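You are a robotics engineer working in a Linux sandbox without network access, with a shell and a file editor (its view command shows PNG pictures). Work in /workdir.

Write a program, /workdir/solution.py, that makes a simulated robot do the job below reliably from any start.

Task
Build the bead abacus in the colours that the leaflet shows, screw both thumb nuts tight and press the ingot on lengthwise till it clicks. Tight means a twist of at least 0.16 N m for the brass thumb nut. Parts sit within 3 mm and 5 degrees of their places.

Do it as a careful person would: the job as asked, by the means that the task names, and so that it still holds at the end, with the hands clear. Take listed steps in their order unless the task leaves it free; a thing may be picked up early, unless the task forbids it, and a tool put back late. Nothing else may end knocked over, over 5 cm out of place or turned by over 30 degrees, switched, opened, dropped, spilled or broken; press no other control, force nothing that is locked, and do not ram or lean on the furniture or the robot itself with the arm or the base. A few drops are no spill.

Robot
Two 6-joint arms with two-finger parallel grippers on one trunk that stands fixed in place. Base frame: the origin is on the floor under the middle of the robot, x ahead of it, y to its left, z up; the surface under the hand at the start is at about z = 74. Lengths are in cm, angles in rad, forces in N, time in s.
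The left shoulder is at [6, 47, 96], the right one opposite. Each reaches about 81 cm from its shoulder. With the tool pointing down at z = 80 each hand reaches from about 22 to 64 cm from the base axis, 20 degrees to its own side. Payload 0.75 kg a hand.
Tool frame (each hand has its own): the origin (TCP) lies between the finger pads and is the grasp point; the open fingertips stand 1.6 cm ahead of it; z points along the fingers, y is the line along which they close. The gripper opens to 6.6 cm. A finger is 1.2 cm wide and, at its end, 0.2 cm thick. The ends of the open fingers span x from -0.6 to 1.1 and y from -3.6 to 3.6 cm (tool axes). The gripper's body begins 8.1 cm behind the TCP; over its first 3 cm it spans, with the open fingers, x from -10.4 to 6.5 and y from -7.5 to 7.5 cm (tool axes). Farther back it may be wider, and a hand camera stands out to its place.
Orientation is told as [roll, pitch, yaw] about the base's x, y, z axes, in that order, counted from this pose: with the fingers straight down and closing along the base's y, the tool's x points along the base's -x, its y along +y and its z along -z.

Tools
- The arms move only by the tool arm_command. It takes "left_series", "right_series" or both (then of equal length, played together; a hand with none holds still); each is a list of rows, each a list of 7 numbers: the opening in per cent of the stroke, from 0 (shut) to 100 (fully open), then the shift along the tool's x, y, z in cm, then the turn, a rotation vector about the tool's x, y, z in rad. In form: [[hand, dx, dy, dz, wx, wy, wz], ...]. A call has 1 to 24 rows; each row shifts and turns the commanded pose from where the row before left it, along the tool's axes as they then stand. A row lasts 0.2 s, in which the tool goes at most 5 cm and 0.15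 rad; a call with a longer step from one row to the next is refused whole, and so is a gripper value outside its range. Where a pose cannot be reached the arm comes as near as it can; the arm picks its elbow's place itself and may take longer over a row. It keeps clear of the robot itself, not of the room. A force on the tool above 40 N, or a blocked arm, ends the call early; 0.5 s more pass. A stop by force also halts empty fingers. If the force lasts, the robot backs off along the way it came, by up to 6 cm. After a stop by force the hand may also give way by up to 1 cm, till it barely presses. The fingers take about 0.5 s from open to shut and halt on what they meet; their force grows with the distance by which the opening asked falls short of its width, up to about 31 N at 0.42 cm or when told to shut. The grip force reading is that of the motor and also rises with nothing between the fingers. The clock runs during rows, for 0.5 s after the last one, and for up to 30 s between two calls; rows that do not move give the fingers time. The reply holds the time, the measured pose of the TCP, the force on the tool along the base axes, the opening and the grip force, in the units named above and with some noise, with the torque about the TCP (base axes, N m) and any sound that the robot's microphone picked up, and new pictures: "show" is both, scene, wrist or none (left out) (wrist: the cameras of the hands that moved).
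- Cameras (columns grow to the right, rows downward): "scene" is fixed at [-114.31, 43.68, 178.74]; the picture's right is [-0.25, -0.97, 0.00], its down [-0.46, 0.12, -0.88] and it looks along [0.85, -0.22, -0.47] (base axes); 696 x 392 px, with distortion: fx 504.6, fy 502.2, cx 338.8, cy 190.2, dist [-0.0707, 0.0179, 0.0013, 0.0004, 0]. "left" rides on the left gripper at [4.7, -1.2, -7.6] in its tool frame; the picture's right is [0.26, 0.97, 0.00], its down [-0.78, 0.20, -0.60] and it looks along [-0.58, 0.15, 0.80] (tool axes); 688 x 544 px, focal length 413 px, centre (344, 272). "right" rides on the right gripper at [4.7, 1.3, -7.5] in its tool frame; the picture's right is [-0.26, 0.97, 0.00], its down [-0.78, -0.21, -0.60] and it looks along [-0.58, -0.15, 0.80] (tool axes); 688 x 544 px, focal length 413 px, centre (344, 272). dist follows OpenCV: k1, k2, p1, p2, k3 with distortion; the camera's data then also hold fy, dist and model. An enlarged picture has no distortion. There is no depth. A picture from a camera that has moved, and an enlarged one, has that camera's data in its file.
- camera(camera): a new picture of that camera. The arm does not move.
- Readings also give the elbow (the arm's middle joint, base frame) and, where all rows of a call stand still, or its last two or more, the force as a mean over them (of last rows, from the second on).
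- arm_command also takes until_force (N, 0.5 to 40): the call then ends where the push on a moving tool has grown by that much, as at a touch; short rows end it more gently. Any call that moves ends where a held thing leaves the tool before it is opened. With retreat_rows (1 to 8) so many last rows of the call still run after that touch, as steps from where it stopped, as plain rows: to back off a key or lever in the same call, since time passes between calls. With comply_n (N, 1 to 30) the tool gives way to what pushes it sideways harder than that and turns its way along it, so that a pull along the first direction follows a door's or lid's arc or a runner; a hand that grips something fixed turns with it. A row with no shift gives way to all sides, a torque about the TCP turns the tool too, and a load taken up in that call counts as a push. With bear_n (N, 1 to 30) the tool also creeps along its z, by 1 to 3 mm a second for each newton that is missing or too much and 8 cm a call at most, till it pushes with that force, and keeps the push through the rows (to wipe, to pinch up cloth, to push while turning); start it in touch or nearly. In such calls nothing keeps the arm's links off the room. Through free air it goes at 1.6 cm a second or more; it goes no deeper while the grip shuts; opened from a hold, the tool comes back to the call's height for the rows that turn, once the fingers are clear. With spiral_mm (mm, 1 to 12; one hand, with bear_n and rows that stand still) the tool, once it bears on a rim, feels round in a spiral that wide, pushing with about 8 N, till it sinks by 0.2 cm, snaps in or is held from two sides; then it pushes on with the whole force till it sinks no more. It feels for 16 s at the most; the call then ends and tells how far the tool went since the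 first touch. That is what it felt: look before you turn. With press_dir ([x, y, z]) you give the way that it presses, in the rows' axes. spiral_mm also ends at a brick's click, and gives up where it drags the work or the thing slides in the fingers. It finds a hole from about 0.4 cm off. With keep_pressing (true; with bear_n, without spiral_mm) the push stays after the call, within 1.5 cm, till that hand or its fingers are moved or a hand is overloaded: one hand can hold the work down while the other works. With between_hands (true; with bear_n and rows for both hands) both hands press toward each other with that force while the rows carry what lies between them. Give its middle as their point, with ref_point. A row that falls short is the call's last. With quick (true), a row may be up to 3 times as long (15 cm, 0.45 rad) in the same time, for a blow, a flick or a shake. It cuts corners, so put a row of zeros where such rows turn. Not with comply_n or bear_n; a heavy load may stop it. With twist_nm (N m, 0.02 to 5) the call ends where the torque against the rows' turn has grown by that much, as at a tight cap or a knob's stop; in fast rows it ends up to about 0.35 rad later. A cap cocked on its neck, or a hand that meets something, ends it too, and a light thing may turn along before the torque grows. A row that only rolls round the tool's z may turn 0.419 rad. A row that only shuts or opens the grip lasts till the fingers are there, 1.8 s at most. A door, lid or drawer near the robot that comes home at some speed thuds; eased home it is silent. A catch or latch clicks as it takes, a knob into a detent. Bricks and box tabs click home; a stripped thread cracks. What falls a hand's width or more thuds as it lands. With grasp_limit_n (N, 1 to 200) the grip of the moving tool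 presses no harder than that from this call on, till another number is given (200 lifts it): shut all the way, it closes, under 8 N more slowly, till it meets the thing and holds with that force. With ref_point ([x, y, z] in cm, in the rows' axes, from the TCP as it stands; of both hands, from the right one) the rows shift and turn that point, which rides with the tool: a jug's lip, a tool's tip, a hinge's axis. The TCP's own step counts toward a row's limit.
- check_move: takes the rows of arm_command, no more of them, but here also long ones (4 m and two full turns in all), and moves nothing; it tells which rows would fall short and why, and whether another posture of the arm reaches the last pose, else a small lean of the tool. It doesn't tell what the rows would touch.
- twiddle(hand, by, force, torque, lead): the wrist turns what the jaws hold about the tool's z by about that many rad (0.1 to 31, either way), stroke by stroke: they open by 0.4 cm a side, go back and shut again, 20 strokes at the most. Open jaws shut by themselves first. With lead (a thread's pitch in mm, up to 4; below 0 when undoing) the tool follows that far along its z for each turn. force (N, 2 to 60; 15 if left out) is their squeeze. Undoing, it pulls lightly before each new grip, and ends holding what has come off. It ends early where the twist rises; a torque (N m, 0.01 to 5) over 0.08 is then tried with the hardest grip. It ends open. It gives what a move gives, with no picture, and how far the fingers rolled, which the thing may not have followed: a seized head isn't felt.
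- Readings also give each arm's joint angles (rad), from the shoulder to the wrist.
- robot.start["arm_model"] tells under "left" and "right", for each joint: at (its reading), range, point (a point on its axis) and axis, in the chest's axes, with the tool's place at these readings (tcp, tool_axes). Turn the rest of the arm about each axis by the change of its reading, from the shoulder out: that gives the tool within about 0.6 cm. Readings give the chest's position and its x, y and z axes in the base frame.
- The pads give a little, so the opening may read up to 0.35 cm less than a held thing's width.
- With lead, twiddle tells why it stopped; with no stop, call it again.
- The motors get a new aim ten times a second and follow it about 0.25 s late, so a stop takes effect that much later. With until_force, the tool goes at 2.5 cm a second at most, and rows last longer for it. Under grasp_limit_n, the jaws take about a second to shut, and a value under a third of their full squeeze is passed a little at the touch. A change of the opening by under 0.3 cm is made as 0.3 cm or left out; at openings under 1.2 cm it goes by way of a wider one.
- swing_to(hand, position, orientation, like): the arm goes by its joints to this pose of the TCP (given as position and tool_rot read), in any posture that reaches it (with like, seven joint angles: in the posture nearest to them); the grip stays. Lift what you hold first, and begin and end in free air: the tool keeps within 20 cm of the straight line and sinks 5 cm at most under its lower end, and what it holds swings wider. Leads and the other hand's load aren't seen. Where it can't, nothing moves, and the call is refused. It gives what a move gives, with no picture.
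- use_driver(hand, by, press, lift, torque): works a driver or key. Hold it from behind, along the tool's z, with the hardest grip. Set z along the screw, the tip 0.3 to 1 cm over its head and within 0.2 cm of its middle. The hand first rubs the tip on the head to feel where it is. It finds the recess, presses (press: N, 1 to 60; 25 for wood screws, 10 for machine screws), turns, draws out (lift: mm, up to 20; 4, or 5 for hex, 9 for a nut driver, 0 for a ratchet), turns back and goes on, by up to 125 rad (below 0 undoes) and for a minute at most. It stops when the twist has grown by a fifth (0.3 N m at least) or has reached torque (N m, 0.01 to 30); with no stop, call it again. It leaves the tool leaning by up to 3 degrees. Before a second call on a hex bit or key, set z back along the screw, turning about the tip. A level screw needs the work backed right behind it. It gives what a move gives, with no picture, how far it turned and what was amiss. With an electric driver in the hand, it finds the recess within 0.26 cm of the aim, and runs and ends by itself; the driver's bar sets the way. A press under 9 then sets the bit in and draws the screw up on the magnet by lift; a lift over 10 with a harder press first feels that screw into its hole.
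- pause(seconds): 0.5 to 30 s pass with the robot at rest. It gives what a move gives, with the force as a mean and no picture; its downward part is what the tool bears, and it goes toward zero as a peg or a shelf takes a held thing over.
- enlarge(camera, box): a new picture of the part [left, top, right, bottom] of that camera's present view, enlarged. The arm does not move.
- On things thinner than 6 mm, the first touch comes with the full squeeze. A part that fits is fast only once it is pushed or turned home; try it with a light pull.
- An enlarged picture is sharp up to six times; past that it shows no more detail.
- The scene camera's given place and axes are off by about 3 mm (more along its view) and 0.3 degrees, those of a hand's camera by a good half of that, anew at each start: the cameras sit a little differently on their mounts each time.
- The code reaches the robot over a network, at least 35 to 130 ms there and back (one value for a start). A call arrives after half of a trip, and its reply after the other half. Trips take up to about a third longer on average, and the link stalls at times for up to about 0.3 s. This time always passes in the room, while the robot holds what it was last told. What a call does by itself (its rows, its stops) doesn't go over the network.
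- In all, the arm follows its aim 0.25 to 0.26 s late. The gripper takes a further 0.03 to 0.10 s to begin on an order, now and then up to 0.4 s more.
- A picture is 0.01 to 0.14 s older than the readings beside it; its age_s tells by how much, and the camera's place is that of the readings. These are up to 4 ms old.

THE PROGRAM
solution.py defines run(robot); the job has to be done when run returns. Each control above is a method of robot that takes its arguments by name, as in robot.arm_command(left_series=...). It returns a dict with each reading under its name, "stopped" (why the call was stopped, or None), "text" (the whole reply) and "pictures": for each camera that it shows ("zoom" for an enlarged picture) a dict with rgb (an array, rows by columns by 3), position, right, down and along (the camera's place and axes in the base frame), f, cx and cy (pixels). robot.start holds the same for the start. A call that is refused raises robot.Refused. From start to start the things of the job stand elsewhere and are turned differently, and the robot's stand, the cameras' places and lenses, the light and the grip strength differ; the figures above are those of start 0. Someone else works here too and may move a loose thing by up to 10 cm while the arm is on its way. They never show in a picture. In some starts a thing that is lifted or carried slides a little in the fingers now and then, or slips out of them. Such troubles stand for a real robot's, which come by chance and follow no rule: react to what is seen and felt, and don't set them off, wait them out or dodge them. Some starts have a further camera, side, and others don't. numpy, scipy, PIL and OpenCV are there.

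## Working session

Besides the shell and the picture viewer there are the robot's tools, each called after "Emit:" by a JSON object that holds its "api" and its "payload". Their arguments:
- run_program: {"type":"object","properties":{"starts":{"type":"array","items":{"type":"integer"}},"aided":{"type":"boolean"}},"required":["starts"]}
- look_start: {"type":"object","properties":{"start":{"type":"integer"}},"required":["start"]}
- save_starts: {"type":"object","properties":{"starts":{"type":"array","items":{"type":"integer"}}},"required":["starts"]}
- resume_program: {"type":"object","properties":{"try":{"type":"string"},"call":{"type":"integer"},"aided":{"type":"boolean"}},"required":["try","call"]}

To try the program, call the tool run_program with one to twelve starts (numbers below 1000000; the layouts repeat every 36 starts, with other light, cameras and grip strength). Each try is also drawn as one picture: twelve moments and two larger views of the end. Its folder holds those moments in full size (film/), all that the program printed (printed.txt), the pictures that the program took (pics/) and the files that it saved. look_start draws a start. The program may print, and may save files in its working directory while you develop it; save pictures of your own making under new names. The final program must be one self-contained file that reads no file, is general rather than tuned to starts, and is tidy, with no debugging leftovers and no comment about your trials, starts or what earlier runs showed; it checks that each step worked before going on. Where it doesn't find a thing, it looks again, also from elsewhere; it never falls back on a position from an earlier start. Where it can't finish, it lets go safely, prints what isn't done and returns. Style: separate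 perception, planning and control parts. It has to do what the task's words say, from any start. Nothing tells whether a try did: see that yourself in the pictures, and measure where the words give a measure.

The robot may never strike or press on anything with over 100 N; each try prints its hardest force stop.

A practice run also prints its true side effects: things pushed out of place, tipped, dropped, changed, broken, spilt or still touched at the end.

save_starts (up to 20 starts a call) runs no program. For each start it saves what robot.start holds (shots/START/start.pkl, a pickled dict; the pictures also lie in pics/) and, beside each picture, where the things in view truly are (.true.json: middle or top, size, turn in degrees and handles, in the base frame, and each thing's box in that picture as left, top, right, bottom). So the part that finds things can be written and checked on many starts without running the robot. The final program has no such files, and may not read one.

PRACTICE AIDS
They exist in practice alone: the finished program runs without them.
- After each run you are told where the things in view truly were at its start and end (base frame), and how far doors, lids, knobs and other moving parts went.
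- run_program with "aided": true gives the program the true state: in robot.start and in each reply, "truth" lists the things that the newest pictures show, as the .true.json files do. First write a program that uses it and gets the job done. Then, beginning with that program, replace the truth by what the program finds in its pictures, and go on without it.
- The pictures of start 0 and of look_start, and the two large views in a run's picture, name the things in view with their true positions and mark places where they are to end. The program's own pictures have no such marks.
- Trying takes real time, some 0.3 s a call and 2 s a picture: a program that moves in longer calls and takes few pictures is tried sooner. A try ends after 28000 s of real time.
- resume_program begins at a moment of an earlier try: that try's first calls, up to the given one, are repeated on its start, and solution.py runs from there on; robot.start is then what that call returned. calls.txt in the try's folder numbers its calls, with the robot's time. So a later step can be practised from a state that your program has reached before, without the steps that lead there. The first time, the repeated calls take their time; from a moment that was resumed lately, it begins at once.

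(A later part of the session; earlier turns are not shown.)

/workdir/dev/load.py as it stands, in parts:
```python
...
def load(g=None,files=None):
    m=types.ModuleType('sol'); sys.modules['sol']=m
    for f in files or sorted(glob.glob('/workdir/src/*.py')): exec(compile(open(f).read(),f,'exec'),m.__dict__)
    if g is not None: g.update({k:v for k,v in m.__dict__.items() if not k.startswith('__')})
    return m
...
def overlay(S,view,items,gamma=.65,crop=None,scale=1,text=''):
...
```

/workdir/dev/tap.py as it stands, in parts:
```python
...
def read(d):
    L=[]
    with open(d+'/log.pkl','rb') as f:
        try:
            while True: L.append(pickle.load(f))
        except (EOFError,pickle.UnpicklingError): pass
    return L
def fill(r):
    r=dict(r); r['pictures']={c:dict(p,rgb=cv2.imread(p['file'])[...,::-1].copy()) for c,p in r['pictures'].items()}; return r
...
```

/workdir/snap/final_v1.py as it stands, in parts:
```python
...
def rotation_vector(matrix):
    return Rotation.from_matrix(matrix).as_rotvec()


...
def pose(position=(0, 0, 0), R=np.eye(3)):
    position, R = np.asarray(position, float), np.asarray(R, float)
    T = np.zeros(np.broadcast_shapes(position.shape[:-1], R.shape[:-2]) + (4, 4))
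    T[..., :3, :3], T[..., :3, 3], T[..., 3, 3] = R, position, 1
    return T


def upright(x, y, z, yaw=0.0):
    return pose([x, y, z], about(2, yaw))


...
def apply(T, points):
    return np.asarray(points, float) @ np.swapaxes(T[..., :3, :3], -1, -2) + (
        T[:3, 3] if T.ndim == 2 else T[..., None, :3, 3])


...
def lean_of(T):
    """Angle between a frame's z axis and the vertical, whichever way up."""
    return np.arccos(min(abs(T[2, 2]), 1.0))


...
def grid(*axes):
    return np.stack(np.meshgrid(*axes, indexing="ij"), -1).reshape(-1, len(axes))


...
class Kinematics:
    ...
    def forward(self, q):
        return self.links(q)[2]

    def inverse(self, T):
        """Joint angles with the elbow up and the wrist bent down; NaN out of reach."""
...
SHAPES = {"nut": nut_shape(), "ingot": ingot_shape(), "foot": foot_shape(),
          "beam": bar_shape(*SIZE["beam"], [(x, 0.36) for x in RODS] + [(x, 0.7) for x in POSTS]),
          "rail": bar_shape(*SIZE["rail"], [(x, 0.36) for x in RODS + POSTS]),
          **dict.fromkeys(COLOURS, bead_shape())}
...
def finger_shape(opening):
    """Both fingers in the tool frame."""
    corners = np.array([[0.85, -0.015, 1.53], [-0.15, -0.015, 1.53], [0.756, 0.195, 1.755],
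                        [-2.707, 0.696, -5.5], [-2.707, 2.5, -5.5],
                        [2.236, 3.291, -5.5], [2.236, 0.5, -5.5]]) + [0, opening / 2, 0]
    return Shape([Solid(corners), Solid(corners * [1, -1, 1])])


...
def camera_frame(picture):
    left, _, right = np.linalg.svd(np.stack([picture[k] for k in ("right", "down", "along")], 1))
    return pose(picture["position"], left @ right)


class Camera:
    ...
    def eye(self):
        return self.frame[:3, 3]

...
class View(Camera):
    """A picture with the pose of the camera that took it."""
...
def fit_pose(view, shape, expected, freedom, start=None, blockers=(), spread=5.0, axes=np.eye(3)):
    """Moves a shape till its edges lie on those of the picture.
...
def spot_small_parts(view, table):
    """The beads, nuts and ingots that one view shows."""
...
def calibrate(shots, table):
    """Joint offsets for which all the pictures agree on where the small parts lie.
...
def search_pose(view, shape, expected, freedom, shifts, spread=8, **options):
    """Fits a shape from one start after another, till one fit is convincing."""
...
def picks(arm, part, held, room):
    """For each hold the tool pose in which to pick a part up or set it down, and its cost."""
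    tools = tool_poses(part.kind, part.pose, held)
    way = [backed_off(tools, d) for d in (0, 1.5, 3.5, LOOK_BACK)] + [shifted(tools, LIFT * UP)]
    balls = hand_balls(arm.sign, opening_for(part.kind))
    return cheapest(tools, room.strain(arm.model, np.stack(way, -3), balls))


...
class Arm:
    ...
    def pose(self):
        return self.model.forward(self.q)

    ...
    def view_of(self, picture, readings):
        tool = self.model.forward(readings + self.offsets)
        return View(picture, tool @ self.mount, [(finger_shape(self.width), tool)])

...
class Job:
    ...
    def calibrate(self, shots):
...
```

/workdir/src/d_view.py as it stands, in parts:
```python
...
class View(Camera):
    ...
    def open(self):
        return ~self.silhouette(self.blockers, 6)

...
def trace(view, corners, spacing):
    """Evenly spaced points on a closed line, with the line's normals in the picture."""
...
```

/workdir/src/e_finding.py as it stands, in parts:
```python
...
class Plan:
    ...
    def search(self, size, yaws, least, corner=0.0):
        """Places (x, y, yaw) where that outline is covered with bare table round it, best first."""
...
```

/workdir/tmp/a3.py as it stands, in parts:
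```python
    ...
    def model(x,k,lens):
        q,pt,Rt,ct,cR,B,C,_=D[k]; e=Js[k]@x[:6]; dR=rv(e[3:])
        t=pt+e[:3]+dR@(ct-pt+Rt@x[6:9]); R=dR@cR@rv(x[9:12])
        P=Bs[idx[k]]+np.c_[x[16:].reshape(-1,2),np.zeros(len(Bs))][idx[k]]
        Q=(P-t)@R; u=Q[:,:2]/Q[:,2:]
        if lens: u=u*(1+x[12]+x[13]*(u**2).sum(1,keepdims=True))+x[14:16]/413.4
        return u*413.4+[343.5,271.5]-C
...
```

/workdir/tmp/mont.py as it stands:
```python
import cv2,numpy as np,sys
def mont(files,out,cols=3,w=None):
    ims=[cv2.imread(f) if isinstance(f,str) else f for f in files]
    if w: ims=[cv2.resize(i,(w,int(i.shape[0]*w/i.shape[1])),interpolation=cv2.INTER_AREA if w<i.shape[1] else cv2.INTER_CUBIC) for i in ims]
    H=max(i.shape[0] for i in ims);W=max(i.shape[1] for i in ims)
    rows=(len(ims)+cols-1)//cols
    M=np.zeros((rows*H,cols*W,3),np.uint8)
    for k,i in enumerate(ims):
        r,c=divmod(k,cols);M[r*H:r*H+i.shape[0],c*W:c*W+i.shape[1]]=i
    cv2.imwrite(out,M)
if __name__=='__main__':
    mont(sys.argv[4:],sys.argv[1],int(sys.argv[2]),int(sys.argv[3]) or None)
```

```bash
cd /workdir; grep -A9 'TASK' runs/025_start128/trace.txt | sed -n 1,50p | cut -c1-200; grep -c TASK runs/*/trace.txt | tr '\n' ' '; echo; grep -h SETBACK runs/02[0-5]*/trace.txt runs/018*/trace.txt | sed 's/.*SETBACK//' | sort | uniq -c | sort -rn
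```

```text
  33   60.2 TASK left white [28.6 -4.2] tilt 10 cost 0.2 to [38 20]
  34   65.5   travel [28 -3 82] err [0.0 0.1 0.1] 5.3s
  35   65.5   part white sup 1.00 n 74 x10 [0.18 -0.12 -0.03][0.0 0.0 -0.0]  -true[0.11 0.33 -0.03]
  37   68.7   settle in 1 [0.07 0.06 0.13]
  37   68.7   aim off 0.09 in 0 lean 10.2
  38   69.9   grip w 2.75
  39   69.9   held sup 0.99 n 85 [0.11 -0.04 2.38] d[-0.17 -0.04 0.33][-0.1 0.8 0.1] -true[0.22 0.22 -0.33]
  41   76.0   travel [38 20 80] err [0.2 -0.0 0.0] 3.6s
  46   84.0 TASK left green [31.3 3.7] tilt 10 cost 0.2 to [42 24]
  47   87.5   travel [31 5 82] err [-0.1 -0.1 0.0] 3.5s
  48   87.5   part green sup 1.00 n 75 x2 [0.20 -0.07 -0.04][0.0 0.0 -0.0]  -true[0.04 0.25 -0.04]
  50   90.8   settle in 1 [0.13 0.14 0.07]
  51   91.8   aim off 0.03 in 1 lean 10.2
  52   92.9   grip w 2.75
  53   92.9   held sup 0.97 n 87 [0.18 -0.06 2.30] d[-0.13 -0.06 0.22][0.0 0.2 -0.0] -true[0.09 0.19 -0.23]
  55   99.4   travel [42 24 80] err [-0.1 0.1 0.1] 4.0s
  61  111.3   travel [30 45 104] err [0.1 0.1 -0.0] 3.4s
  61  111.3 TASK right ingot [36.3 -7.6] tilt 10 cost 1.2 to [30 -26]
  62  115.7   travel [36 -9 82] err [-0.1 -0.0 0.0] 4.4s
  63  115.7   part ingot sup 1.00 n 69 x2 [0.05 0.07 -0.02][-0.0 0.0 5.1]  -true[-0.12 0.56 -0.02]
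  65  118.9   settle in 1 [-0.08 -0.04 0.02]
  65  118.9   aim off 0.09 in 0 lean 10.0
  66  120.6   grip w 2.52
  67  120.6   held sup 0.80 n 89 [0.16 0.09 2.64] d[-0.15 0.09 0.16][0.3 -2.0 -1.3] -true[-0.04 0.64 -0.15]
  69  126.6   travel [30 -26 80] err [0.1 -0.1 0.1] 3.6s
  73  133.7 TASK right foot [44.8 -7.8] tilt 10 cost 0.6 to [28 0]
  74  138.2   travel [44 -9 96] err [-0.1 -0.1 -0.0] 4.5s
  75  138.2   foot sup 0.87 n 387 [-0.17 0.01 -0.18][-0.2 0.5 -0.3]  -true[-0.01 0.62 -0.18]
  77  141.4   settle in 1 [-0.13 0.10 0.09]
  80  144.3   aim off 0.14 in 3 lean 9.7
  81  145.5   grip w 0.57
  83  151.7   travel [28 -0 94] err [0.0 -0.1 -0.5] 3.8s
  88  163.3   travel [30 -45 104] err [0.1 0.1 0.2] 4.0s
 118  211.3 SURVEY rounds 2 foot [28.0 -0.1] 99 {'beam': 1, 'rail': 1, 'yellow': 3, 'white': 3, 'nut': 2, 'green': 4, 'red': 5, 'ingot': 1} mounted 0
 118  211.3 TASK left nut [33.1 10.8] tilt 15 cost 0.3 to [38 14]
 119  219.1   travel [35 10 82] err [-0.1 0.1 -0.2] 7.8s
 120  219.1   part nut sup 0.92 n 51 x2 [0.16 -0.10 -0.01][0.0 -0.0 0.0] 
 122  222.4   settle in 1 [0.12 0.06 0.11]
 122  222.4   aim off 0.13 in 0 lean 14.8
 123  223.5   grip w 2.23
 124  223.5   held sup 0.62 n 52 x9 [-0.43 0.11 2.87] d[-0.23 0.11 0.62][0.0 -2.1 0.0]
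 126  228.2   travel [38 14 80] err [0.0 0.2 0.1] 2.2s
 131  236.7 TASK left green [42.3 10.3] tilt 10 cost 0.0 slot [0.0 2.4]
 132  239.3   travel [41 11 82] err [0.1 -0.0 0.0] 2.6s
 133  239.3   part green sup 0.97 n 75 x2 [0.16 -0.05 -0.03][0.0 0.0 -0.0]  -true[-0.01 0.34 -0.03]
 135  242.5   settle in 1 [0.03 -0.02 0.07]
 135  242.5   aim off 0.04 in 0 lean 10.0
 136  243.9   grip w 2.60
 137  243.9   held sup 0.99 n 78 [0.20 -0.06 2.21] d[-0.06 -0.06 0.20][-0.2 0.3 0.0] -true[-0.01 0.31 -0.22]
 139  250.1   travel [23 -2 96] err [-0.1 -0.2 0.1] 3.8s
runs/016_start100/trace.txt:22 runs/017_start100/trace.txt:25 runs/018_start1/trace.txt:25 runs/018_start10/trace.txt:30 runs/018_start3/trace.txt:24 runs/018_start5/trace.txt:31 runs/018_start7/trace.txt:25 runs/018_start8/trace.txt:25 runs/021_start11/trace.txt:11 runs/021_start12/trace.txt:13 runs/021_start2/trace.txt:10 runs/021_start4/trace.txt:8 runs/021_start6/trace.txt:6 runs/021_start9/trace.txt:12 runs/022_start11/trace.txt:11 runs/022_start2/trace.txt:10 runs/022_start6/trace.txt:7 runs/022_start9/trace.txt:9 runs/023_start11/trace.txt:11 runs/023_start2/trace.txt:10 runs/023_start3/trace.txt:11 runs/023_start6/trace.txt:9 runs/024_start123/trace.txt:26 runs/024_start125/trace.txt:25 runs/024_start127/trace.txt:29 runs/024_start128/trace.txt:26 runs/024_start129/trace.txt:24 runs/024_start130/trace.txt:25 runs/025_start128/trace.txt:25 runs/025_start129/trace.txt:28 runs/025_start132/trace.txt:25 runs/025_start133/trace.txt:28 runs/025_start134/trace.txt:27 runs/025_start135/trace.txt:28 
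     32  in roll : a part slipped out of the right hand
     28  in attempt : a part is missing or out of reach
     16  in take_nut : the nut doesn't show on its stud
     10  in settle : the right hand doesn't get to where it should
      9  in take_nut : the fingers didn't close on the nut
      7  in roll : the left arm was stopped in row 3 (left hand): the torque grew by the amount asked; the commanded pose is now the measured one
      4  in survey : the kit and its leaflet aren't to be seen
      4  in snap : the ingot doesn't click
      4  in roll : the right arm was stopped in row 3 (right hand): the torque grew by the amount asked; the commanded pose is now the measured one
      4  in roll : a part slipped out of the left hand
      4  in attempt : the leaflet can't be read
      3  in pick : the red part isn't where it was
      3  in fit : the foot isn't where it was
      2  in travel : the right arm has no clear way
      2  in settle : the left hand doesn't get to where it should
      2  in roll : the right arm was stopped in row 9 (right hand): the torque grew by the amount asked; the commanded pose is now the measured one
      2  in roll : the right arm was stopped in row 13 (right hand): the torque grew by the amount asked; the commanded pose is now the measured one
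      2  in pick : the ingot part isn't where it was
      2  in pick : the green part isn't where it was
      2  in perform : a part slipped out of the left hand
      1  in travel : the left arm was stopped in row 21 (left hand): the force on the tool passed its limit at 47 N (the readings are from after the stop); the commanded pose is now the measured one
      1  in travel : the left arm was stopped in row 11 (left hand): the force on the tool passed its limit at 41 N (the readings are from after the stop); the commanded pose is now the measured one
      1  in travel : the left arm was stopped in row 10 (left hand): the force on the tool passed its limit at 43 N (the readings are from after the stop); the commanded pose is now the measured one
      1  in set_down : a part slipped out of the right hand
      1  in screw : a part slipped out of the right hand
      1  in screw : a part slipped out of the left hand
      1  in roll : the right arm was stopped in row 8 (right hand): the torque grew by the amount asked; the commanded pose is now the measured one
      1  in roll : the right arm was stopped in row 12 (right hand): the torque grew by the amount asked; the commanded pose is now the measured one
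      1  in roll : the left arm was stopped in row 8 (left hand): the torque grew by the amount asked; the commanded pose is now the measured one
      1  in roll : the left arm was stopped in row 5 (left hand): the torque grew by the amount asked; the commanded pose is now the measured one
      1  in roll : the left arm was stopped in row 10 (left hand): the torque grew by the amount asked; the commanded pose is now the measured one
      1  in press : the left arm was stopped in row 5 (left hand): the force on the tool passed its limit at 41 N (the readings are from after the stop); the commanded pose is now the measured one
      1  in press : a part slipped out of the right hand
      1  in pick : the rail part isn't where it was
      1  in pick : the nut part isn't where it was
      1  in pick : the fingers didn't close on the red
      1  in pick : the beam part isn't where it was
      1  in pick : the beam part doesn't show between the fingers
      1  in perform : a part slipped out of the right hand
      1  in fit : the nut part doesn't go on its pin
```

```bash
cd /workdir; cat > tmp/g1.py <<'EOF'
import re,glob,numpy as np
rows=[]
for f in sorted(glob.glob('runs/02[2-5]*/trace.txt')+glob.glob('runs/018*/trace.txt')):
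    cur=None
    for l in open(f):
        m=re.search(r'TASK (\w+) (\w+) \[(.*?) (.*?)\] tilt (\d+)',l)
        if m: cur=dict(run=f.split('/')[1],side=m[1],kind=m[2],x=float(m[3]),y=float(m[4]),tilt=int(m[5])); continue
        if cur is None: continue
        m=re.search(r'settle in \d+ \[(.*?)\]',l)
        if m: cur['settle']=np.array(m[1].split(),float)
        m=re.search(r'grip w (\S+)',l)
        if m: cur['w']=float(m[1])
        m=re.search(r'held sup (\S+) n \d+(?: x\d+)? \[(.*?)\] d\[(.*?)\]',l)
        if m:
            cur['held']=np.array(m[2].split(),float); cur['d']=np.array(m[3].split(),float); rows.append(cur); cur=None
        elif 'SETBACK' in l: print(cur,l.strip()); cur=None
B=[r for r in rows if r['kind'] in('red','green','white','yellow')]
for r in rows: r['reach']=np.hypot(r['x']-6,r['y']-(47 if r['side']=='left' else -47))
print('by run/arm')
for run in sorted({r['run'] for r in B}):
    for side in('left','right'):
        R=[r for r in B if r['run']==run and r['side']==side]
        if len(R)>2:
            d=np.array([r['d'] for r in R]); re_=np.array([r['reach'] for r in R])
            print(run,side,len(R),'dx %.2f+-%.2f dz %.2f+-%.2f'%(d[:,0].mean(),d[:,0].std(),d[:,2].mean(),d[:,2].std()),'slope/10cm %.2f'%(np.polyfit(re_,d[:,2],1)[0]*10))
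print('by tilt')
for t in sorted({r['tilt'] for r in B}):
    R=[r for r in B if r['tilt']==t]; d=np.array([r['d'] for r in R]); h=np.array([r['held'] for r in R])
    print(t,len(R),'d',d.mean(0).round(2),d.std(0).round(2),'held',h.mean(0).round(2),h.std(0).round(2),'max z',h[:,2].max(),'min x',h[:,0].min(),'reach %.0f'%np.mean([r['reach'] for r in R]))
for k in('nut','ingot','beam','rail'):
    R=[r for r in rows if r['kind']==k]; d=np.array([r['d'] for r in R]); print(k,len(R),d.mean(0).round(2),d.std(0).round(2),d.max(0))
EOF
python3 tmp/g1.py | cut -c1-220
```

```text
{'run': '018_start10', 'side': 'right', 'kind': 'red', 'x': 26.0, 'y': -16.0, 'tilt': 10, 'settle': array([ 0.07,  0.07, -0.03]), 'w': 0.0} 242  422.1 !!!! SETBACK in pick : the fingers didn't close on the red
{'run': '018_start5', 'side': 'left', 'kind': 'green', 'x': 35.0, 'y': 23.7, 'tilt': 0} 359  575.3 !!!! SETBACK in pick : the green part isn't where it was
{'run': '018_start5', 'side': 'left', 'kind': 'beam', 'x': 69.0, 'y': 30.7, 'tilt': 35, 'settle': array([-0.23, -0.2 ,  0.11]), 'w': 2.62} 444  706.4 !!!! SETBACK in pick : the beam part doesn't show between the fingers
{'run': '018_start8', 'side': 'right', 'kind': 'green', 'x': 45.0, 'y': -30.0, 'tilt': 10} 125  245.5 !!!! SETBACK in pick : the green part isn't where it was
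{'run': '022_start11', 'side': 'right', 'kind': 'ingot', 'x': 24.3, 'y': -15.0, 'tilt': 15} 614 1037.0 !!!! SETBACK in pick : the ingot part isn't where it was
{'run': '022_start9', 'side': 'right', 'kind': 'ingot', 'x': 51.6, 'y': -14.6, 'tilt': 0} 437  702.3 !!!! SETBACK in pick : the ingot part isn't where it was
{'run': '024_start127', 'side': 'left', 'kind': 'beam', 'x': 41.0, 'y': 26.3, 'tilt': 0} 406  682.8 !!!! SETBACK in pick : the beam part isn't where it was
{'run': '024_start128', 'side': 'left', 'kind': 'red', 'x': 32.3, 'y': 17.5, 'tilt': 0} 319  501.2 !!!! SETBACK in pick : the red part isn't where it was
{'run': '024_start128', 'side': 'left', 'kind': 'red', 'x': 32.3, 'y': 17.3, 'tilt': 0} 374  594.4 !!!! SETBACK in pick : the red part isn't where it was
{'run': '025_start129', 'side': 'left', 'kind': 'red', 'x': 37.9, 'y': 24.9, 'tilt': 10} 190  357.3 !!!! SETBACK in pick : the red part isn't where it was
{'run': '025_start135', 'side': 'right', 'kind': 'foot', 'x': 52.4, 'y': -6.9, 'tilt': 20, 'settle': array([ 0.03, -0.05, -0.14]), 'w': 0.55} 77  142.4 !!!! SETBACK in perform : a part slipped out of the right hand
by run/arm
018_start1 left 12 dx -0.02+-0.06 dz -0.05+-0.03 slope/10cm -0.01
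018_start1 right 6 dx -0.03+-0.03 dz -0.07+-0.04 slope/10cm 0.01
018_start10 left 11 dx -0.02+-0.08 dz 0.02+-0.09 slope/10cm 0.03
018_start10 right 8 dx -0.00+-0.06 dz 0.04+-0.06 slope/10cm 0.00
018_start3 left 11 dx -0.01+-0.08 dz -0.13+-0.04 slope/10cm -0.01
018_start3 right 5 dx -0.11+-0.04 dz 0.07+-0.08 slope/10cm 0.08
018_start5 left 10 dx -0.02+-0.05 dz 0.06+-0.05 slope/10cm 0.03
018_start5 right 7 dx -0.11+-0.06 dz 0.07+-0.08 slope/10cm 0.05
018_start7 left 10 dx 0.03+-0.10 dz -0.16+-0.06 slope/10cm -0.03
018_start7 right 6 dx 0.00+-0.05 dz 0.02+-0.08 slope/10cm 0.01
018_start8 left 11 dx -0.05+-0.17 dz -0.05+-0.05 slope/10cm 0.00
018_start8 right 5 dx -0.04+-0.05 dz -0.04+-0.07 slope/10cm 0.04
022_start11 right 4 dx -0.00+-0.08 dz -0.01+-0.02 slope/10cm -0.02
022_start2 right 3 dx -0.05+-0.01 dz 0.08+-0.05 slope/10cm 0.06
023_start11 right 3 dx -0.02+-0.12 dz 0.03+-0.02 slope/10cm 0.01
023_start2 right 3 dx -0.04+-0.00 dz 0.11+-0.04 slope/10cm 0.06
024_start123 left 11 dx -0.03+-0.08 dz -0.07+-0.03 slope/10cm 0.01
024_start123 right 6 dx -0.18+-0.16 dz 0.06+-0.02 slope/10cm -0.01
024_start125 left 11 dx -0.08+-0.12 dz 0.04+-0.03 slope/10cm 0.02
024_start125 right 6 dx -0.05+-0.06 dz -0.05+-0.06 slope/10cm 0.05
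024_start127 left 13 dx -0.02+-0.07 dz -0.03+-0.07 slope/10cm 0.03
024_start127 right 7 dx -0.13+-0.10 dz -0.04+-0.03 slope/10cm 0.02
024_start128 left 10 dx -0.13+-0.09 dz 0.26+-0.08 slope/10cm 0.01
024_start128 right 7 dx -0.07+-0.04 dz -0.05+-0.04 slope/10cm -0.02
024_start129 left 10 dx -0.04+-0.10 dz -0.15+-0.04 slope/10cm -0.02
024_start129 right 8 dx -0.01+-0.09 dz -0.03+-0.03 slope/10cm 0.03
024_start130 left 9 dx -0.10+-0.14 dz 0.01+-0.05 slope/10cm 0.04
024_start130 right 9 dx -0.07+-0.09 dz 0.01+-0.07 slope/10cm 0.02
025_start128 left 10 dx -0.11+-0.07 dz 0.21+-0.08 slope/10cm 0.04
025_start128 right 7 dx -0.05+-0.07 dz -0.02+-0.02 slope/10cm -0.00
025_start129 left 8 dx -0.02+-0.09 dz -0.12+-0.03 slope/10cm -0.03
025_start129 right 11 dx -0.04+-0.06 dz -0.00+-0.07 slope/10cm 0.06
025_start132 left 11 dx -0.03+-0.10 dz -0.10+-0.02 slope/10cm 0.01
025_start132 right 6 dx -0.05+-0.08 dz -0.10+-0.07 slope/10cm -0.01
025_start133 left 10 dx -0.00+-0.08 dz -0.08+-0.04 slope/10cm 0.01
025_start133 right 10 dx -0.01+-0.07 dz -0.10+-0.02 slope/10cm -0.02
025_start134 left 12 dx -0.04+-0.08 dz 0.04+-0.06 slope/10cm 0.02
025_start134 right 7 dx -0.00+-0.09 dz -0.02+-0.03 slope/10cm 0.01
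025_start135 left 5 dx -0.05+-0.07 dz 0.01+-0.03 slope/10cm 0.02
025_start135 right 13 dx -0.12+-0.10 dz 0.17+-0.11 slope/10cm 0.07
by tilt
0 99 d [-0.02  0.   -0.04] [0.11 0.06 0.1 ] held [-0.03  0.    1.82] [0.12 0.06 0.12] max z 2.25 min x -0.53 reach 37
10 187 d [-0.06 -0.   -0.02] [0.09 0.08 0.1 ] held [ 0.2  -0.    1.98] [0.11 0.08 0.13] max z 2.38 min x -0.23 reach 46
15 1 d [ 0.15  0.01 -0.06] [0. 0. 0.] held [-0.14  0.01  1.89] [0. 0. 0.] max z 1.89 min x -0.14 reach 32
20 34 d [-0.09 -0.01  0.03] [0.13 0.07 0.13] held [ 0.31 -0.01  2.08] [0.15 0.07 0.15] max z 2.47 min x -0.28 reach 60
30 21 d [-0.06 -0.02  0.09] [0.09 0.06 0.17] held [ 0.49 -0.02  2.1 ] [0.08 0.06 0.19] max z 2.38 min x 0.24 reach 63
35 2 d [-0.05  0.06  0.11] [0.02 0.04 0.11] held [0.52 0.06 2.05] [0.01 0.04 0.02] max z 2.07 min x 0.51 reach 58
42 2 d [0.   0.04 0.18] [0.   0.04 0.15] held [0.79 0.04 2.21] [0.01 0.04 0.12] max z 2.33 min x 0.78 reach 71
nut 85 [-0.15  0.    0.08] [0.1  0.08 0.15] [0.02 0.2  0.62]
ingot 32 [-0.01 -0.01  0.04] [0.1  0.07 0.09] [0.2  0.14 0.33]
beam 25 [-0.05  0.01  0.05] [0.05 0.06 0.06] [0.04 0.14 0.17]
rail 29 [-0.03 -0.01  0.01] [0.05 0.07 0.04] [0.05 0.12 0.17]
```

```bash
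cd /workdir; cat > dev/unlogged.py <<'EOF'
"""dev: rebuild calibrated views from the pictures of a try that kept no log"""
import sys,glob,os,json,pickle; sys.path.insert(0,'/workdir/dev')
from load import *
class R: pass
def picture(f):
    p=json.load(open(f[:-4]+'.json')); p['rgb']=cv2.imread(f)[...,::-1].copy(); return p
def setup(S,d):
    s=d.split('start')[-1]; r=R(); r.start=pickle.load(open(f'/workdir/shots/{s}/start.pkl','rb'))
    job=S.Job(r); arms={a.side:a for a in job.arms}
    files=sorted(glob.glob(d+'/pics/*_left.png')+glob.glob(d+'/pics/*_right.png'),key=lambda f:int(os.path.basename(f).split('_')[0]))
    files=[f for f in files if int(os.path.basename(f).split('_')[0])>0]
    def shot(f):
        a=arms[f[:-4].split('_')[-1]]; p=picture(f)
        return a,p,a.model.inverse(S.camera_frame(p)@S.inv(a.told_mount))
    job.calibrate([shot(f) for f in files[:12]])
    def view(f,width=6.6):
        if not os.path.exists(f): f=f'{d}/pics/{f}.png'
        a,p,q=shot(f); a.reply=dict(a.reply,**{a.side+'_gripper_width':width}); return a.view_of(p,q),a.model.forward(q+a.offsets),a
    return job,view,files
EOF
cat > tmp/g2.py <<'EOF'
import sys; sys.path.insert(0,'/workdir/dev')
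from unlogged import *
S=load(files=['snap/final_v1.py'])
job,view,files=setup(S,'runs/027_start7004')
for a in job.arms: print(a.side,np.degrees(a.offsets),(S.inv(a.told_mount)@a.mount)[:3,3])
print([os.path.basename(f)[:-4] for f in files[-115:-95]])
ims=[]
for n in ['460_left','480_left','522_left','564_left','607_left']:
    v,tool,a=view(n,4.2)
    P=S.apply(tool,[0.3,0,7.3]); T=S.upright(P[0],P[1],74)
    f=S.search_pose(v,S.SHAPES['red'],T,np.array([.5,.5,.06,0,0,0]),S.grid([-.6,0,.6],[-.6,0,.6],[0]))
    g=S.fit_pose(v,S.SHAPES['red'],f.pose,np.array([1,1,1,0,0,0.]),spread=3)
    print(n,'tilt %.0f'%np.degrees(S.lean_of(tool)),'tool',tool[:3,3],'fixed',f.pose[:3,3],'%.2f'%f.support,'free',g.pose[:3,3],'%.2f'%g.support,'diff in tool',(g.pose[:3,3]-f.pose[:3,3])@tool[:3,:3], 'q',a.model.inverse(tool))
    ims.append(overlay(S,v,[(S.SHAPES['red'],g.pose),(S.finger_shape(4.2),tool)]))
cv2.imwrite('tmp/m.png',np.hstack(ims[:3]))
EOF
python3 tmp/g2.py
```

```text
left [ 0.02  0.51 -0.03 -0.08  0.14 -0.45] [ 0.05 -0.08  0.28]
right [-1.   -0.26  0.63  4.81 -1.35  0.47] [0.1  0.23 0.05]
['269_right', '276_right', '279_right', '282_right', '284_right', '291_right', '293_right', '297_right', '300_right', '303_right', '311_right', '317_right', '321_right', '325_right', '328_right', '338_right', '347_left', '351_left', '354_left', '357_left']
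460_left tilt 0 tool [32.04 17.3  81.66] fixed [32.28 17.4  73.98] 0.49 free [32.49 17.27 73.36] 1.00 diff in tool [-0.22  0.12  0.61] q [ 0.85  0.39  1.9  -0.    0.85 -0.2 ]
480_left tilt 30 tool [59.04 14.02 81.31] fixed [62.1  14.84 74.02] 0.57 free [62.8  15.14 73.42] 1.00 diff in tool [-0.35  0.11  0.9 ] q [ 0.69  0.94  0.97 -0.51  0.96  1.19]
522_left tilt 30 tool [60.5  16.47 81.43] fixed [63.27 15.19 74.02] 0.61 free [63.18 15.25 74.13] 0.59 diff in tool [ 0.04  0.01 -0.15] q [ 0.51  0.81  1.24  0.02  0.58 -0.02]
564_left tilt 31 tool [61.58 14.38 82.02] fixed [64.59 13.83 73.99] 0.65 free [64.68 13.81 73.9 ] 0.62 diff in tool [-0.04  0.01  0.13] q [ 0.58  0.88  1.08 -0.25  0.69  0.47]
607_left tilt 42 tool [60.76 12.92 80.68] fixed [65.4  12.81 73.98] 0.66 free [65.56 12.79 73.88] 0.64 diff in tool [-0.05 -0.02  0.18] q [ 0.69  0.9   1.17 -0.8   0.63  1.25]
```

```bash
cd /workdir; cat > tmp/g3.py <<'EOF'
import sys; sys.path.insert(0,'/workdir/dev')
from unlogged import *
S=load(files=['snap/final_v1.py'])
job,view,files=setup(S,'runs/027_start7004')
truth=np.array([[45.6,19.5],[31.5,3.4],[32.4,17.3],[52.8,-12.8],[61.5,15.8],[26.1,-20.5],[61.9,-19.1],[28.7,-4.7],[42.5,9.9],[53.9,-26.8],[34.4,-18.6],[56.2,-18.7],[56.8,.7],[39.7,-32.6],[61.9,7.1]])
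for f in files[:12]:
    v,tool,a=view(f)
    out=[]
    for p in S.spot_small_parts(v,74.):
        if p.kind in S.COLOURS:
            g=S.fit_pose(v,S.SHAPES['red'],p.pose,np.array([2,2,2,0,0,0.]),spread=2)
            k=np.linalg.norm(truth-p.xy,axis=1).argmin()
            out.append([*(p.xy-truth[k]),g.pose[2,3]-74])
    out=np.array(out).reshape(-1,3)
    print(os.path.basename(f),v.eye,len(out),'err',np.median(out,0) if len(out) else '',out.std(0) if len(out) else '')
for a in job.arms:
    for f in files[:12]:
        if a.side in f:
            fit=S.fit_pose(S.View(picture(f),a.told_mount),S.finger_shape(6.6),np.eye(4),np.array([0.1,0.1,0.15,.003,.003,.003]),spread=14)
            print(a.side,fit.pose[:3,3],np.degrees(S.rotation_vector(fit.pose[:3,:3])),'%.2f'%fit.support)
EOF
python3 tmp/g3.py
```

```text
005_left.png [ 26.97  15.42 114.29] 6 err [-0.34  0.06 -0.9 ] [0.19 0.08 0.18]
007_left.png [ 31.63  39.15 116.37] 3 err [-0.41  0.12 -0.86] [0.12 0.05 0.05]
010_left.png [ 54.85  30.76 121.02] 8 err [-0.24  0.16 -0.9 ] [0.09 0.07 0.3 ]
014_left.png [ 51.68  46.13 112.31] 4 err [-0.21  0.06 -0.85] [0.07 0.05 0.2 ]
016_left.png [ 36.27  39.78 119.61] 5 err [-0.28  0.08 -0.52] [0.1  0.08 0.32]
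019_left.png [ 22.29  36.88 116.54] 7 err [-0.29  0.09 -0.65] [0.13 0.14 0.27]
023_right.png [ 26.93 -15.13 114.97] 10 err [-0.31  0.38 -0.77] [0.18 0.13 0.32]
025_right.png [ 31.61 -38.96 116.75] 7 err [-0.15  0.38 -0.52] [0.12 0.07 0.33]
028_right.png [ 54.98 -31.54 122.32] 9 err [-0.31  0.27 -0.56] [0.09 0.15 0.28]
032_right.png [ 51.44 -46.18 111.75] 7 err [-0.1   0.63 -0.36] [0.06 0.08 0.31]
034_right.png [ 35.7  -39.78 119.06] 8 err [-0.33  0.42 -0.2 ] [0.36 0.17 0.36]
037_right.png [ 21.95 -36.55 116.37] 8 err [-0.3   0.31 -0.27] [0.16 0.31 0.25]
left [ 0.09 -0.07 -0.28] [-0.11  0.01  0.09] 1.00
left [ 0.09 -0.07 -0.28] [-0.12  0.02  0.08] 1.00
left [ 0.09 -0.07 -0.28] [-0.1   0.02  0.1 ] 0.98
left [ 0.09 -0.07 -0.27] [-0.09  0.03  0.1 ] 1.00
left [ 0.09 -0.07 -0.27] [-0.1   0.01  0.11] 0.97
left [ 0.09 -0.07 -0.27] [-0.1   0.02  0.1 ] 1.00
right [ 0.22 -0.04  0.09] [ 0.06 -0.09 -0.01] 1.00
right [ 0.22 -0.04  0.09] [ 0.07 -0.1  -0.  ] 1.00
right [ 0.22 -0.04  0.1 ] [ 0.07 -0.08 -0.  ] 1.00
right [ 0.22 -0.04  0.09] [ 0.05 -0.08 -0.02] 0.99
right [ 0.22 -0.05  0.09] [ 0.07 -0.09 -0.02] 0.97
right [ 0.22 -0.05  0.09] [ 0.06 -0.08 -0.02] 1.00
```

```bash
cd /workdir; cat src/b_geometry.py | sed -n 55,128p; cat src/f_scene.py | sed -n 75,157p; sed -n 1,60p src/e_finding.py
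```

```text
def wrap(angle, period=2 * np.pi):
    return (angle + period / 2) % period - period / 2


def grid(*axes):
    return np.stack(np.meshgrid(*axes, indexing="ij"), -1).reshape(-1, len(axes))


def outline_gap(xy, T, size, corner=0.0):
    """Distance of points outside (positive) or inside a rectangle with rounded corners."""
    local = np.abs((xy - T[:2, 3]) @ T[:2, :2]) - np.divide(size[:2], 2) + corner
    return norm(np.maximum(local, 0), axis=-1) + np.minimum(local.max(-1), 0) - corner


def tool_axes(heading, tilt=0.0, roll=0.0):
    """Fingers down, their tips swung out towards `heading` by `tilt`, then rolled."""
    return about(2, heading) @ about(1, -np.asarray(tilt)) @ DOWN @ about(2, roll)


class Kinematics:
    """Closed-form model of one arm: waist, shoulder, elbow and a three-joint wrist."""
    UPPER = np.array([5.955, 0.0, 30.0])
    FOREARM = 30.0
    HAND = 19.975
    JOINTS = [0, 1, 3, 4, 5, 6]         # the readings hold one unused entry
    MARGIN = np.array([0.15, 0.05, 0.15, 0.15, 0.15, 0.15])

    def __init__(self, start, side):
        model = start["arm_model"][side]
        self.shoulder = np.add(start["chest position"], model["point"][1])
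        mirror = np.sign(model["axis"][0][2])
        self.signs = np.array([mirror, 1, 1, mirror, 1, mirror])
        self.low, self.high = np.array(model["range"])[self.JOINTS].T

    def links(self, q):
        """Elbow position, wrist position and tool pose."""
        a = np.moveaxis(q * self.signs, -1, 0)
        R = about(2, a[0]) @ about(1, a[1])
        elbow = self.shoulder + R @ self.UPPER
        R = R @ about(1, a[2])
        wrist = elbow + R[..., 2] * self.FOREARM
        R = R @ about(2, a[3]) @ about(1, a[4]) @ about(2, a[5])
        return elbow, wrist, pose(wrist + R[..., 2] * self.HAND, R)

    def forward(self, q):
        return self.links(q)[2]

    def inverse(self, T):
        """Joint angles with the elbow up and the wrist bent down; NaN out of reach."""
        d = T[..., :3, 3] - self.HAND * T[..., :3, 2] - self.shoulder
        span, upper, fore = np.linalg.norm(d, axis=-1), np.linalg.norm(self.UPPER), self.FOREARM
        with np.errstate(invalid="ignore"):
            line = np.arccos(d[..., 2] / span)
            first = line - np.arccos((upper**2 + span**2 - fore**2) / (2 * upper * span))
            second = line + np.arccos((fore**2 + span**2 - upper**2) / (2 * fore * span))
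        waist = np.arctan2(d[..., 1], d[..., 0])
        lift = first - np.arctan2(self.UPPER[0], self.UPPER[2])
        M = np.swapaxes(about(2, waist) @ about(1, second), -1, -2) @ T[..., :3, :3]
        return self.signs * np.stack([
            waist, lift, second - lift, np.arctan2(M[..., 1, 2], M[..., 0, 2]),
            np.arccos(np.clip(M[..., 2, 2], -1, 1)), np.arctan2(M[..., 2, 1], -M[..., 2, 0])], -1)

    def jacobian(self, q, point=(0, 0, 0)):
        """Shift of a point of the tool (cm) and turn of the tool (rad) per rad of each joint."""
        step = 1e-5
        T, moved = self.forward(q), self.forward(q + step * np.eye(6))
        shift = (moved - T)[:, :3] @ np.append(point, 1)
        return np.hstack([shift, rotation_vector(moved[:, :3, :3] @ T[:3, :3].T)]).T / step

    def comfortable(self, q):
        """Well inside the joint ranges, with the elbow and the wrist not stretched out."""
        inside = ((q > self.low + self.MARGIN) & (q < self.high - self.MARGIN)).all(-1)
        return inside & (q[..., 2] > 0.55) & (q[..., 4] > 0.2) & (np.abs(q[..., 3]) < 1.3)
    return max(fits, key=lambda fit: fit.support**3 * fit.count)


def find_foot(views, table):
    for x, y, yaw in Plan(views, table + 2.2).search(FOOT_SIZE, rad(np.arange(0, 180, 4)), 1.2):
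        fit = best_fit(views, SHAPES["foot"], upright(x, y, table, yaw), on_table(0.5, 0.04))
        if fit.support > 0.5:
            return Part("foot", fit.pose)
    return None


def find_bars(views, table, tall, kinds):
    bars = {}
    for x, y, yaw in Plan(views, table + 1.2, tall).search((20, 2.8), rad(np.arange(0, 180, 3)), 1.2):
        guess = upright(x, y, table, yaw)
        kind = material(views, (SHAPES["beam"], guess))
        if kind in kinds and kind not in bars:
            fit = best_fit(views, SHAPES[kind], guess, on_table(0.5, 0.04))
            if fit.support > 0.6:
                bars[kind] = Part(kind, fit.pose)
    return list(bars.values())


def find_small_parts(views, table, plan, bars):
    """Merges what the views show singly, and drops what another view shows to be bare table."""
    sightings = [part for view in views for part in spot_small_parts(view, table)]
    parts = []
    while sightings:
        group = max(([other for other in sightings if norm(other.xy - part.xy) < 1.0]
                     for part in sightings), key=len)
        sightings = [part for part in sightings if part not in group]
        kind = Counter(part.kind for part in group).most_common(1)[0][0]
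        group = [part for part in group if part.kind == kind]
        xy = np.median([part.xy for part in group], 0)
        yaw = np.angle(sum(np.exp(2j * yaw_of(part.pose)) for part in group)) / 2
        apart = all(other.gap(xy) > 0.7 for other in parts + bars)
        if apart and plan.covered[Plan.cell(xy + circle(0.6, 0)[:, :2])].mean() > 0.7:
            parts.append(Part(kind, upright(*xy, table, yaw)))
    return parts


class Scene:
    """What lies where on the table, from a round of views."""

    def __init__(self, views, table, leaflet, foot, earlier=None):
        self.table, self.leaflet, self.foot = table, leaflet, foot
        self.mounted = earlier.mounted if earlier else []   # parts on the foot, posed in its frame
        self.misses = earlier.misses if earlier else []     # tool poses that led to a setback
        if earlier and abs(wrap(yaw_of(foot.pose) - yaw_of(earlier.foot.pose))) > np.pi / 2:
            foot.pose = foot.pose @ upright(0, 0, 0, np.pi)
        tall = [(self.shape_of(foot), foot.pose), (Shape([LEAFLET]), leaflet)]
        plan = Plan(views, table + 0.9, tall)
        bars = find_bars(views, table, tall, set(BARS) - {slot.kind for slot in self.mounted})
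        self.parts = bars + find_small_parts(views, table, plan, bars)
        self._map_the_rest(plan)

    def place_foot(self, seen):
        """Notes the foot as standing on the table, with its pins' tips where a view had them."""
        self.foot.pose = upright(*apply(seen, UP * RAIL_TOP)[:2], self.table, yaw_of(seen))

    def shape_of(self, part, but=()):
        """A part's shape; the foot's takes in what is mounted on it."""
        if part is not self.foot:
            return SHAPES[part.kind]
        return Shape(SHAPES["foot"].solids + [Solid(apply(slot.pose, solid.corners))
                                              for slot in self.mounted if slot not in but
                                              for solid in SHAPES[slot.kind].solids])

    def _map_the_rest(self, plan):
        """Distance maps: to the table's edge, and to small and large things that aren't ours."""
        def opened(cells, width):
            disc = cv2.getStructuringElement(cv2.MORPH_ELLIPSE, (int(width / Plan.CELL) | 1,) * 2)
            return cv2.morphologyEx(np.uint8(cells), cv2.MORPH_OPEN, disc) > 0

        pieces, _ = ndimage.label(opened(plan.bare, 2.0))
        top = pieces == np.bincount(pieces.ravel())[1:].argmax() + 1
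        top = cv2.fillConvexPoly(np.uint8(top), cv2.convexHull(cv2.findNonZero(np.uint8(top))), 1) > 0
        strange = plan.covered & top
        for part in [self.foot, *self.parts]:
            strange &= part.gap(Plan.XY) > 1.0
        self.to_edge = Plan.distance_to(~top)
        self.to_clutter = {3.0: Plan.distance_to(opened(strange, 1.2)),     # by likely height
                           14.0: Plan.distance_to(opened(strange, 4.0))}
# ---------------------------------------------------------------- perception: finding parts

TINTS = {"red": ((2.0, 0.17, -1.6), (1.2, 0.04, -0.9)),         # from matt to glaring
         "green": ((-0.38, -0.16, 0.44), (-0.16, -0.07, 0.33)),
         "white": ((0.35, -0.03, 0.62), (0.16, 0.05, 0.25)),
         "yellow": ((0.5, -2.0, 0.38), (0.24, -0.55, 0.28)),
         "nut": ((0.52, -1.25, -0.65), (0.37, -0.8, -0.6)),
         "ingot": ((0.66, -2.0, -0.1), (0.63, -1.1, -0.17)),
         "beam": ((0.52, -0.38, 0.38), (0.2, -0.19, 0.35)),
         "rail": ((0.85, -0.22, -0.55), (0.31, 0.0, 0.15)),
         "table": ((-0.1, 0.03, -1.2), (0.0, 0.0, 0.1))}


@dataclass(eq=False)
class Part:
    kind: str
    pose: np.ndarray

    @property
    def xy(self):
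        return self.pose[:2, 3]

    @property
    def middle(self):
        return apply(self.pose, UP * SIZE[self.kind][2] / 2)

    @property
    def outline(self):
        """Points close together on its footprint."""
        length, width, _ = SIZE[self.kind]
        local = grid(np.linspace(-length / 2, length / 2, int(length) + 1),
                     np.linspace(-width / 2, width / 2, int(width) + 1), [0.0])
        return apply(self.pose, local)[:, :2]

    def gap(self, xy):
        return outline_gap(xy, self.pose, SIZE[self.kind], corner_of(self.kind))


def on_table(shift, turn=0.0):
    """The freedom of something that lies flat."""
    return np.array([shift, shift, 0, 0, 0, turn])


def tint_gaps(tints, kinds):
    """How far each tint lies from the range of each of these materials."""
    scale = np.array([0.07, 0.08, 0.2])
    matt, glaring = (np.array([TINTS[kind][end] for kind in kinds]) / scale for end in (0, 1))
    off, span = np.clip(tints, -2, 2)[..., None, :] / scale - matt, glaring - matt
    share = np.clip((off * span).sum(-1) / (span**2).sum(-1), 0, 1)
    return norm(off - share[..., None] * span, axis=-1)


def material(views, body, kinds=tuple(TINTS)):
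    """Which material shows where the body should be; None if that can't be seen."""
    tints = np.vstack([view.tint[view.silhouette([body], -2) & view.open] for view in views])
    if len(tints) < 30:
        return None
    return kinds[tint_gaps(np.median(tints.astype(float), 0), kinds).argmin()]
```

```bash
cd /workdir; cat > tmp/g4.py <<'EOF'
"""collect look views + held views of all picks in logged runs"""
import os; os.environ['OMP_NUM_THREADS']=os.environ['OPENBLAS_NUM_THREADS']='1'
import sys,re,glob; sys.path.insert(0,'/workdir/dev')
from load import *; from tap import *
S=load(files=['snap/final_v1.py'])
class R: pass
def one(d):
    L=read(d); r=R(); r.start=fill(L[0][2]); job=S.Job(r); arms={a.side:a for a in job.arms}
    def shot(n):
        e=L[n]; assert e[0]=='camera',(d,n,e[0]); a=arms[e[1]['camera']]; p=fill(e[2])['pictures'][a.side]
        return a,p,a.model.inverse(S.camera_frame(p)@S.inv(a.told_mount))
    cams=[n for n,e in enumerate(L) if e[0]=='camera']
    job.calibrate([shot(n) for n in cams[:12]])
    out=[]; cur=None
    for l in open(d+'/trace.txt'):
        m=re.search(r'TASK (\w+) (\w+) \[(.*?) (.*?)\] tilt (\d+)',l)
        if m: cur=dict(run=d,side=m[1],kind=m[2],xy=np.array([float(m[3]),float(m[4])]),tilt=int(m[5])); continue
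        if cur is None: continue
        m=re.match(r'\s*(\d+) +\S+ +part \w+ sup \S+ n \d+(?: x\d+)? \[(.*?)\]',l)
        if m:
            n=int(m[1])-1; cur['look']=n; cur['xy']=cur['xy']+np.array(m[2].split(),float)[:2]
            a,p,q=shot(n); cur['q']=q; cur['file']=L[n][2]['pictures'][a.side]['file']; cur['pic']={k:v for k,v in p.items() if k!='rgb'}
            t=[t for t in L[n][2].get('truth',[]) if np.linalg.norm(np.array(t['centre'][:2])-cur['xy'])<1.5]
            cur['truth']=t[0] if t else None
        m=re.search(r'held sup (\S+) n \d+(?: x\d+)? \[(.*?)\] d\[(.*?)\]',l)
        if m:
            cur['held']=np.array(m[2].split(),float); cur['d']=np.array(m[3].split(),float); cur['hsup']=float(m[1])
            if 'look' in cur: out.append(cur)
            cur=None
        elif 'SETBACK' in l: cur=None
    return dict(run=d,picks=out,cams=cams[:12],arms={a.side:dict(offsets=a.offsets,mount=a.mount) for a in job.arms})
if __name__=='__main__':
    from multiprocessing import Pool
    ds=sorted(glob.glob('runs/02[45]_*')+glob.glob('runs/018_*'))
    with Pool(2) as p: D=p.map(one,ds)
    pickle.dump(D,open('tmp/picks.pkl','wb')); print([len(x['picks']) for x in D])
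EOF
time python3 tmp/g4.py
```

```text
[24, 28, 23, 28, 24, 23, 25, 24, 27, 23, 23, 24, 24, 26, 24, 27, 26, 26]
real	0m28.882s
user	0m54.349s
sys	0m1.153s
```

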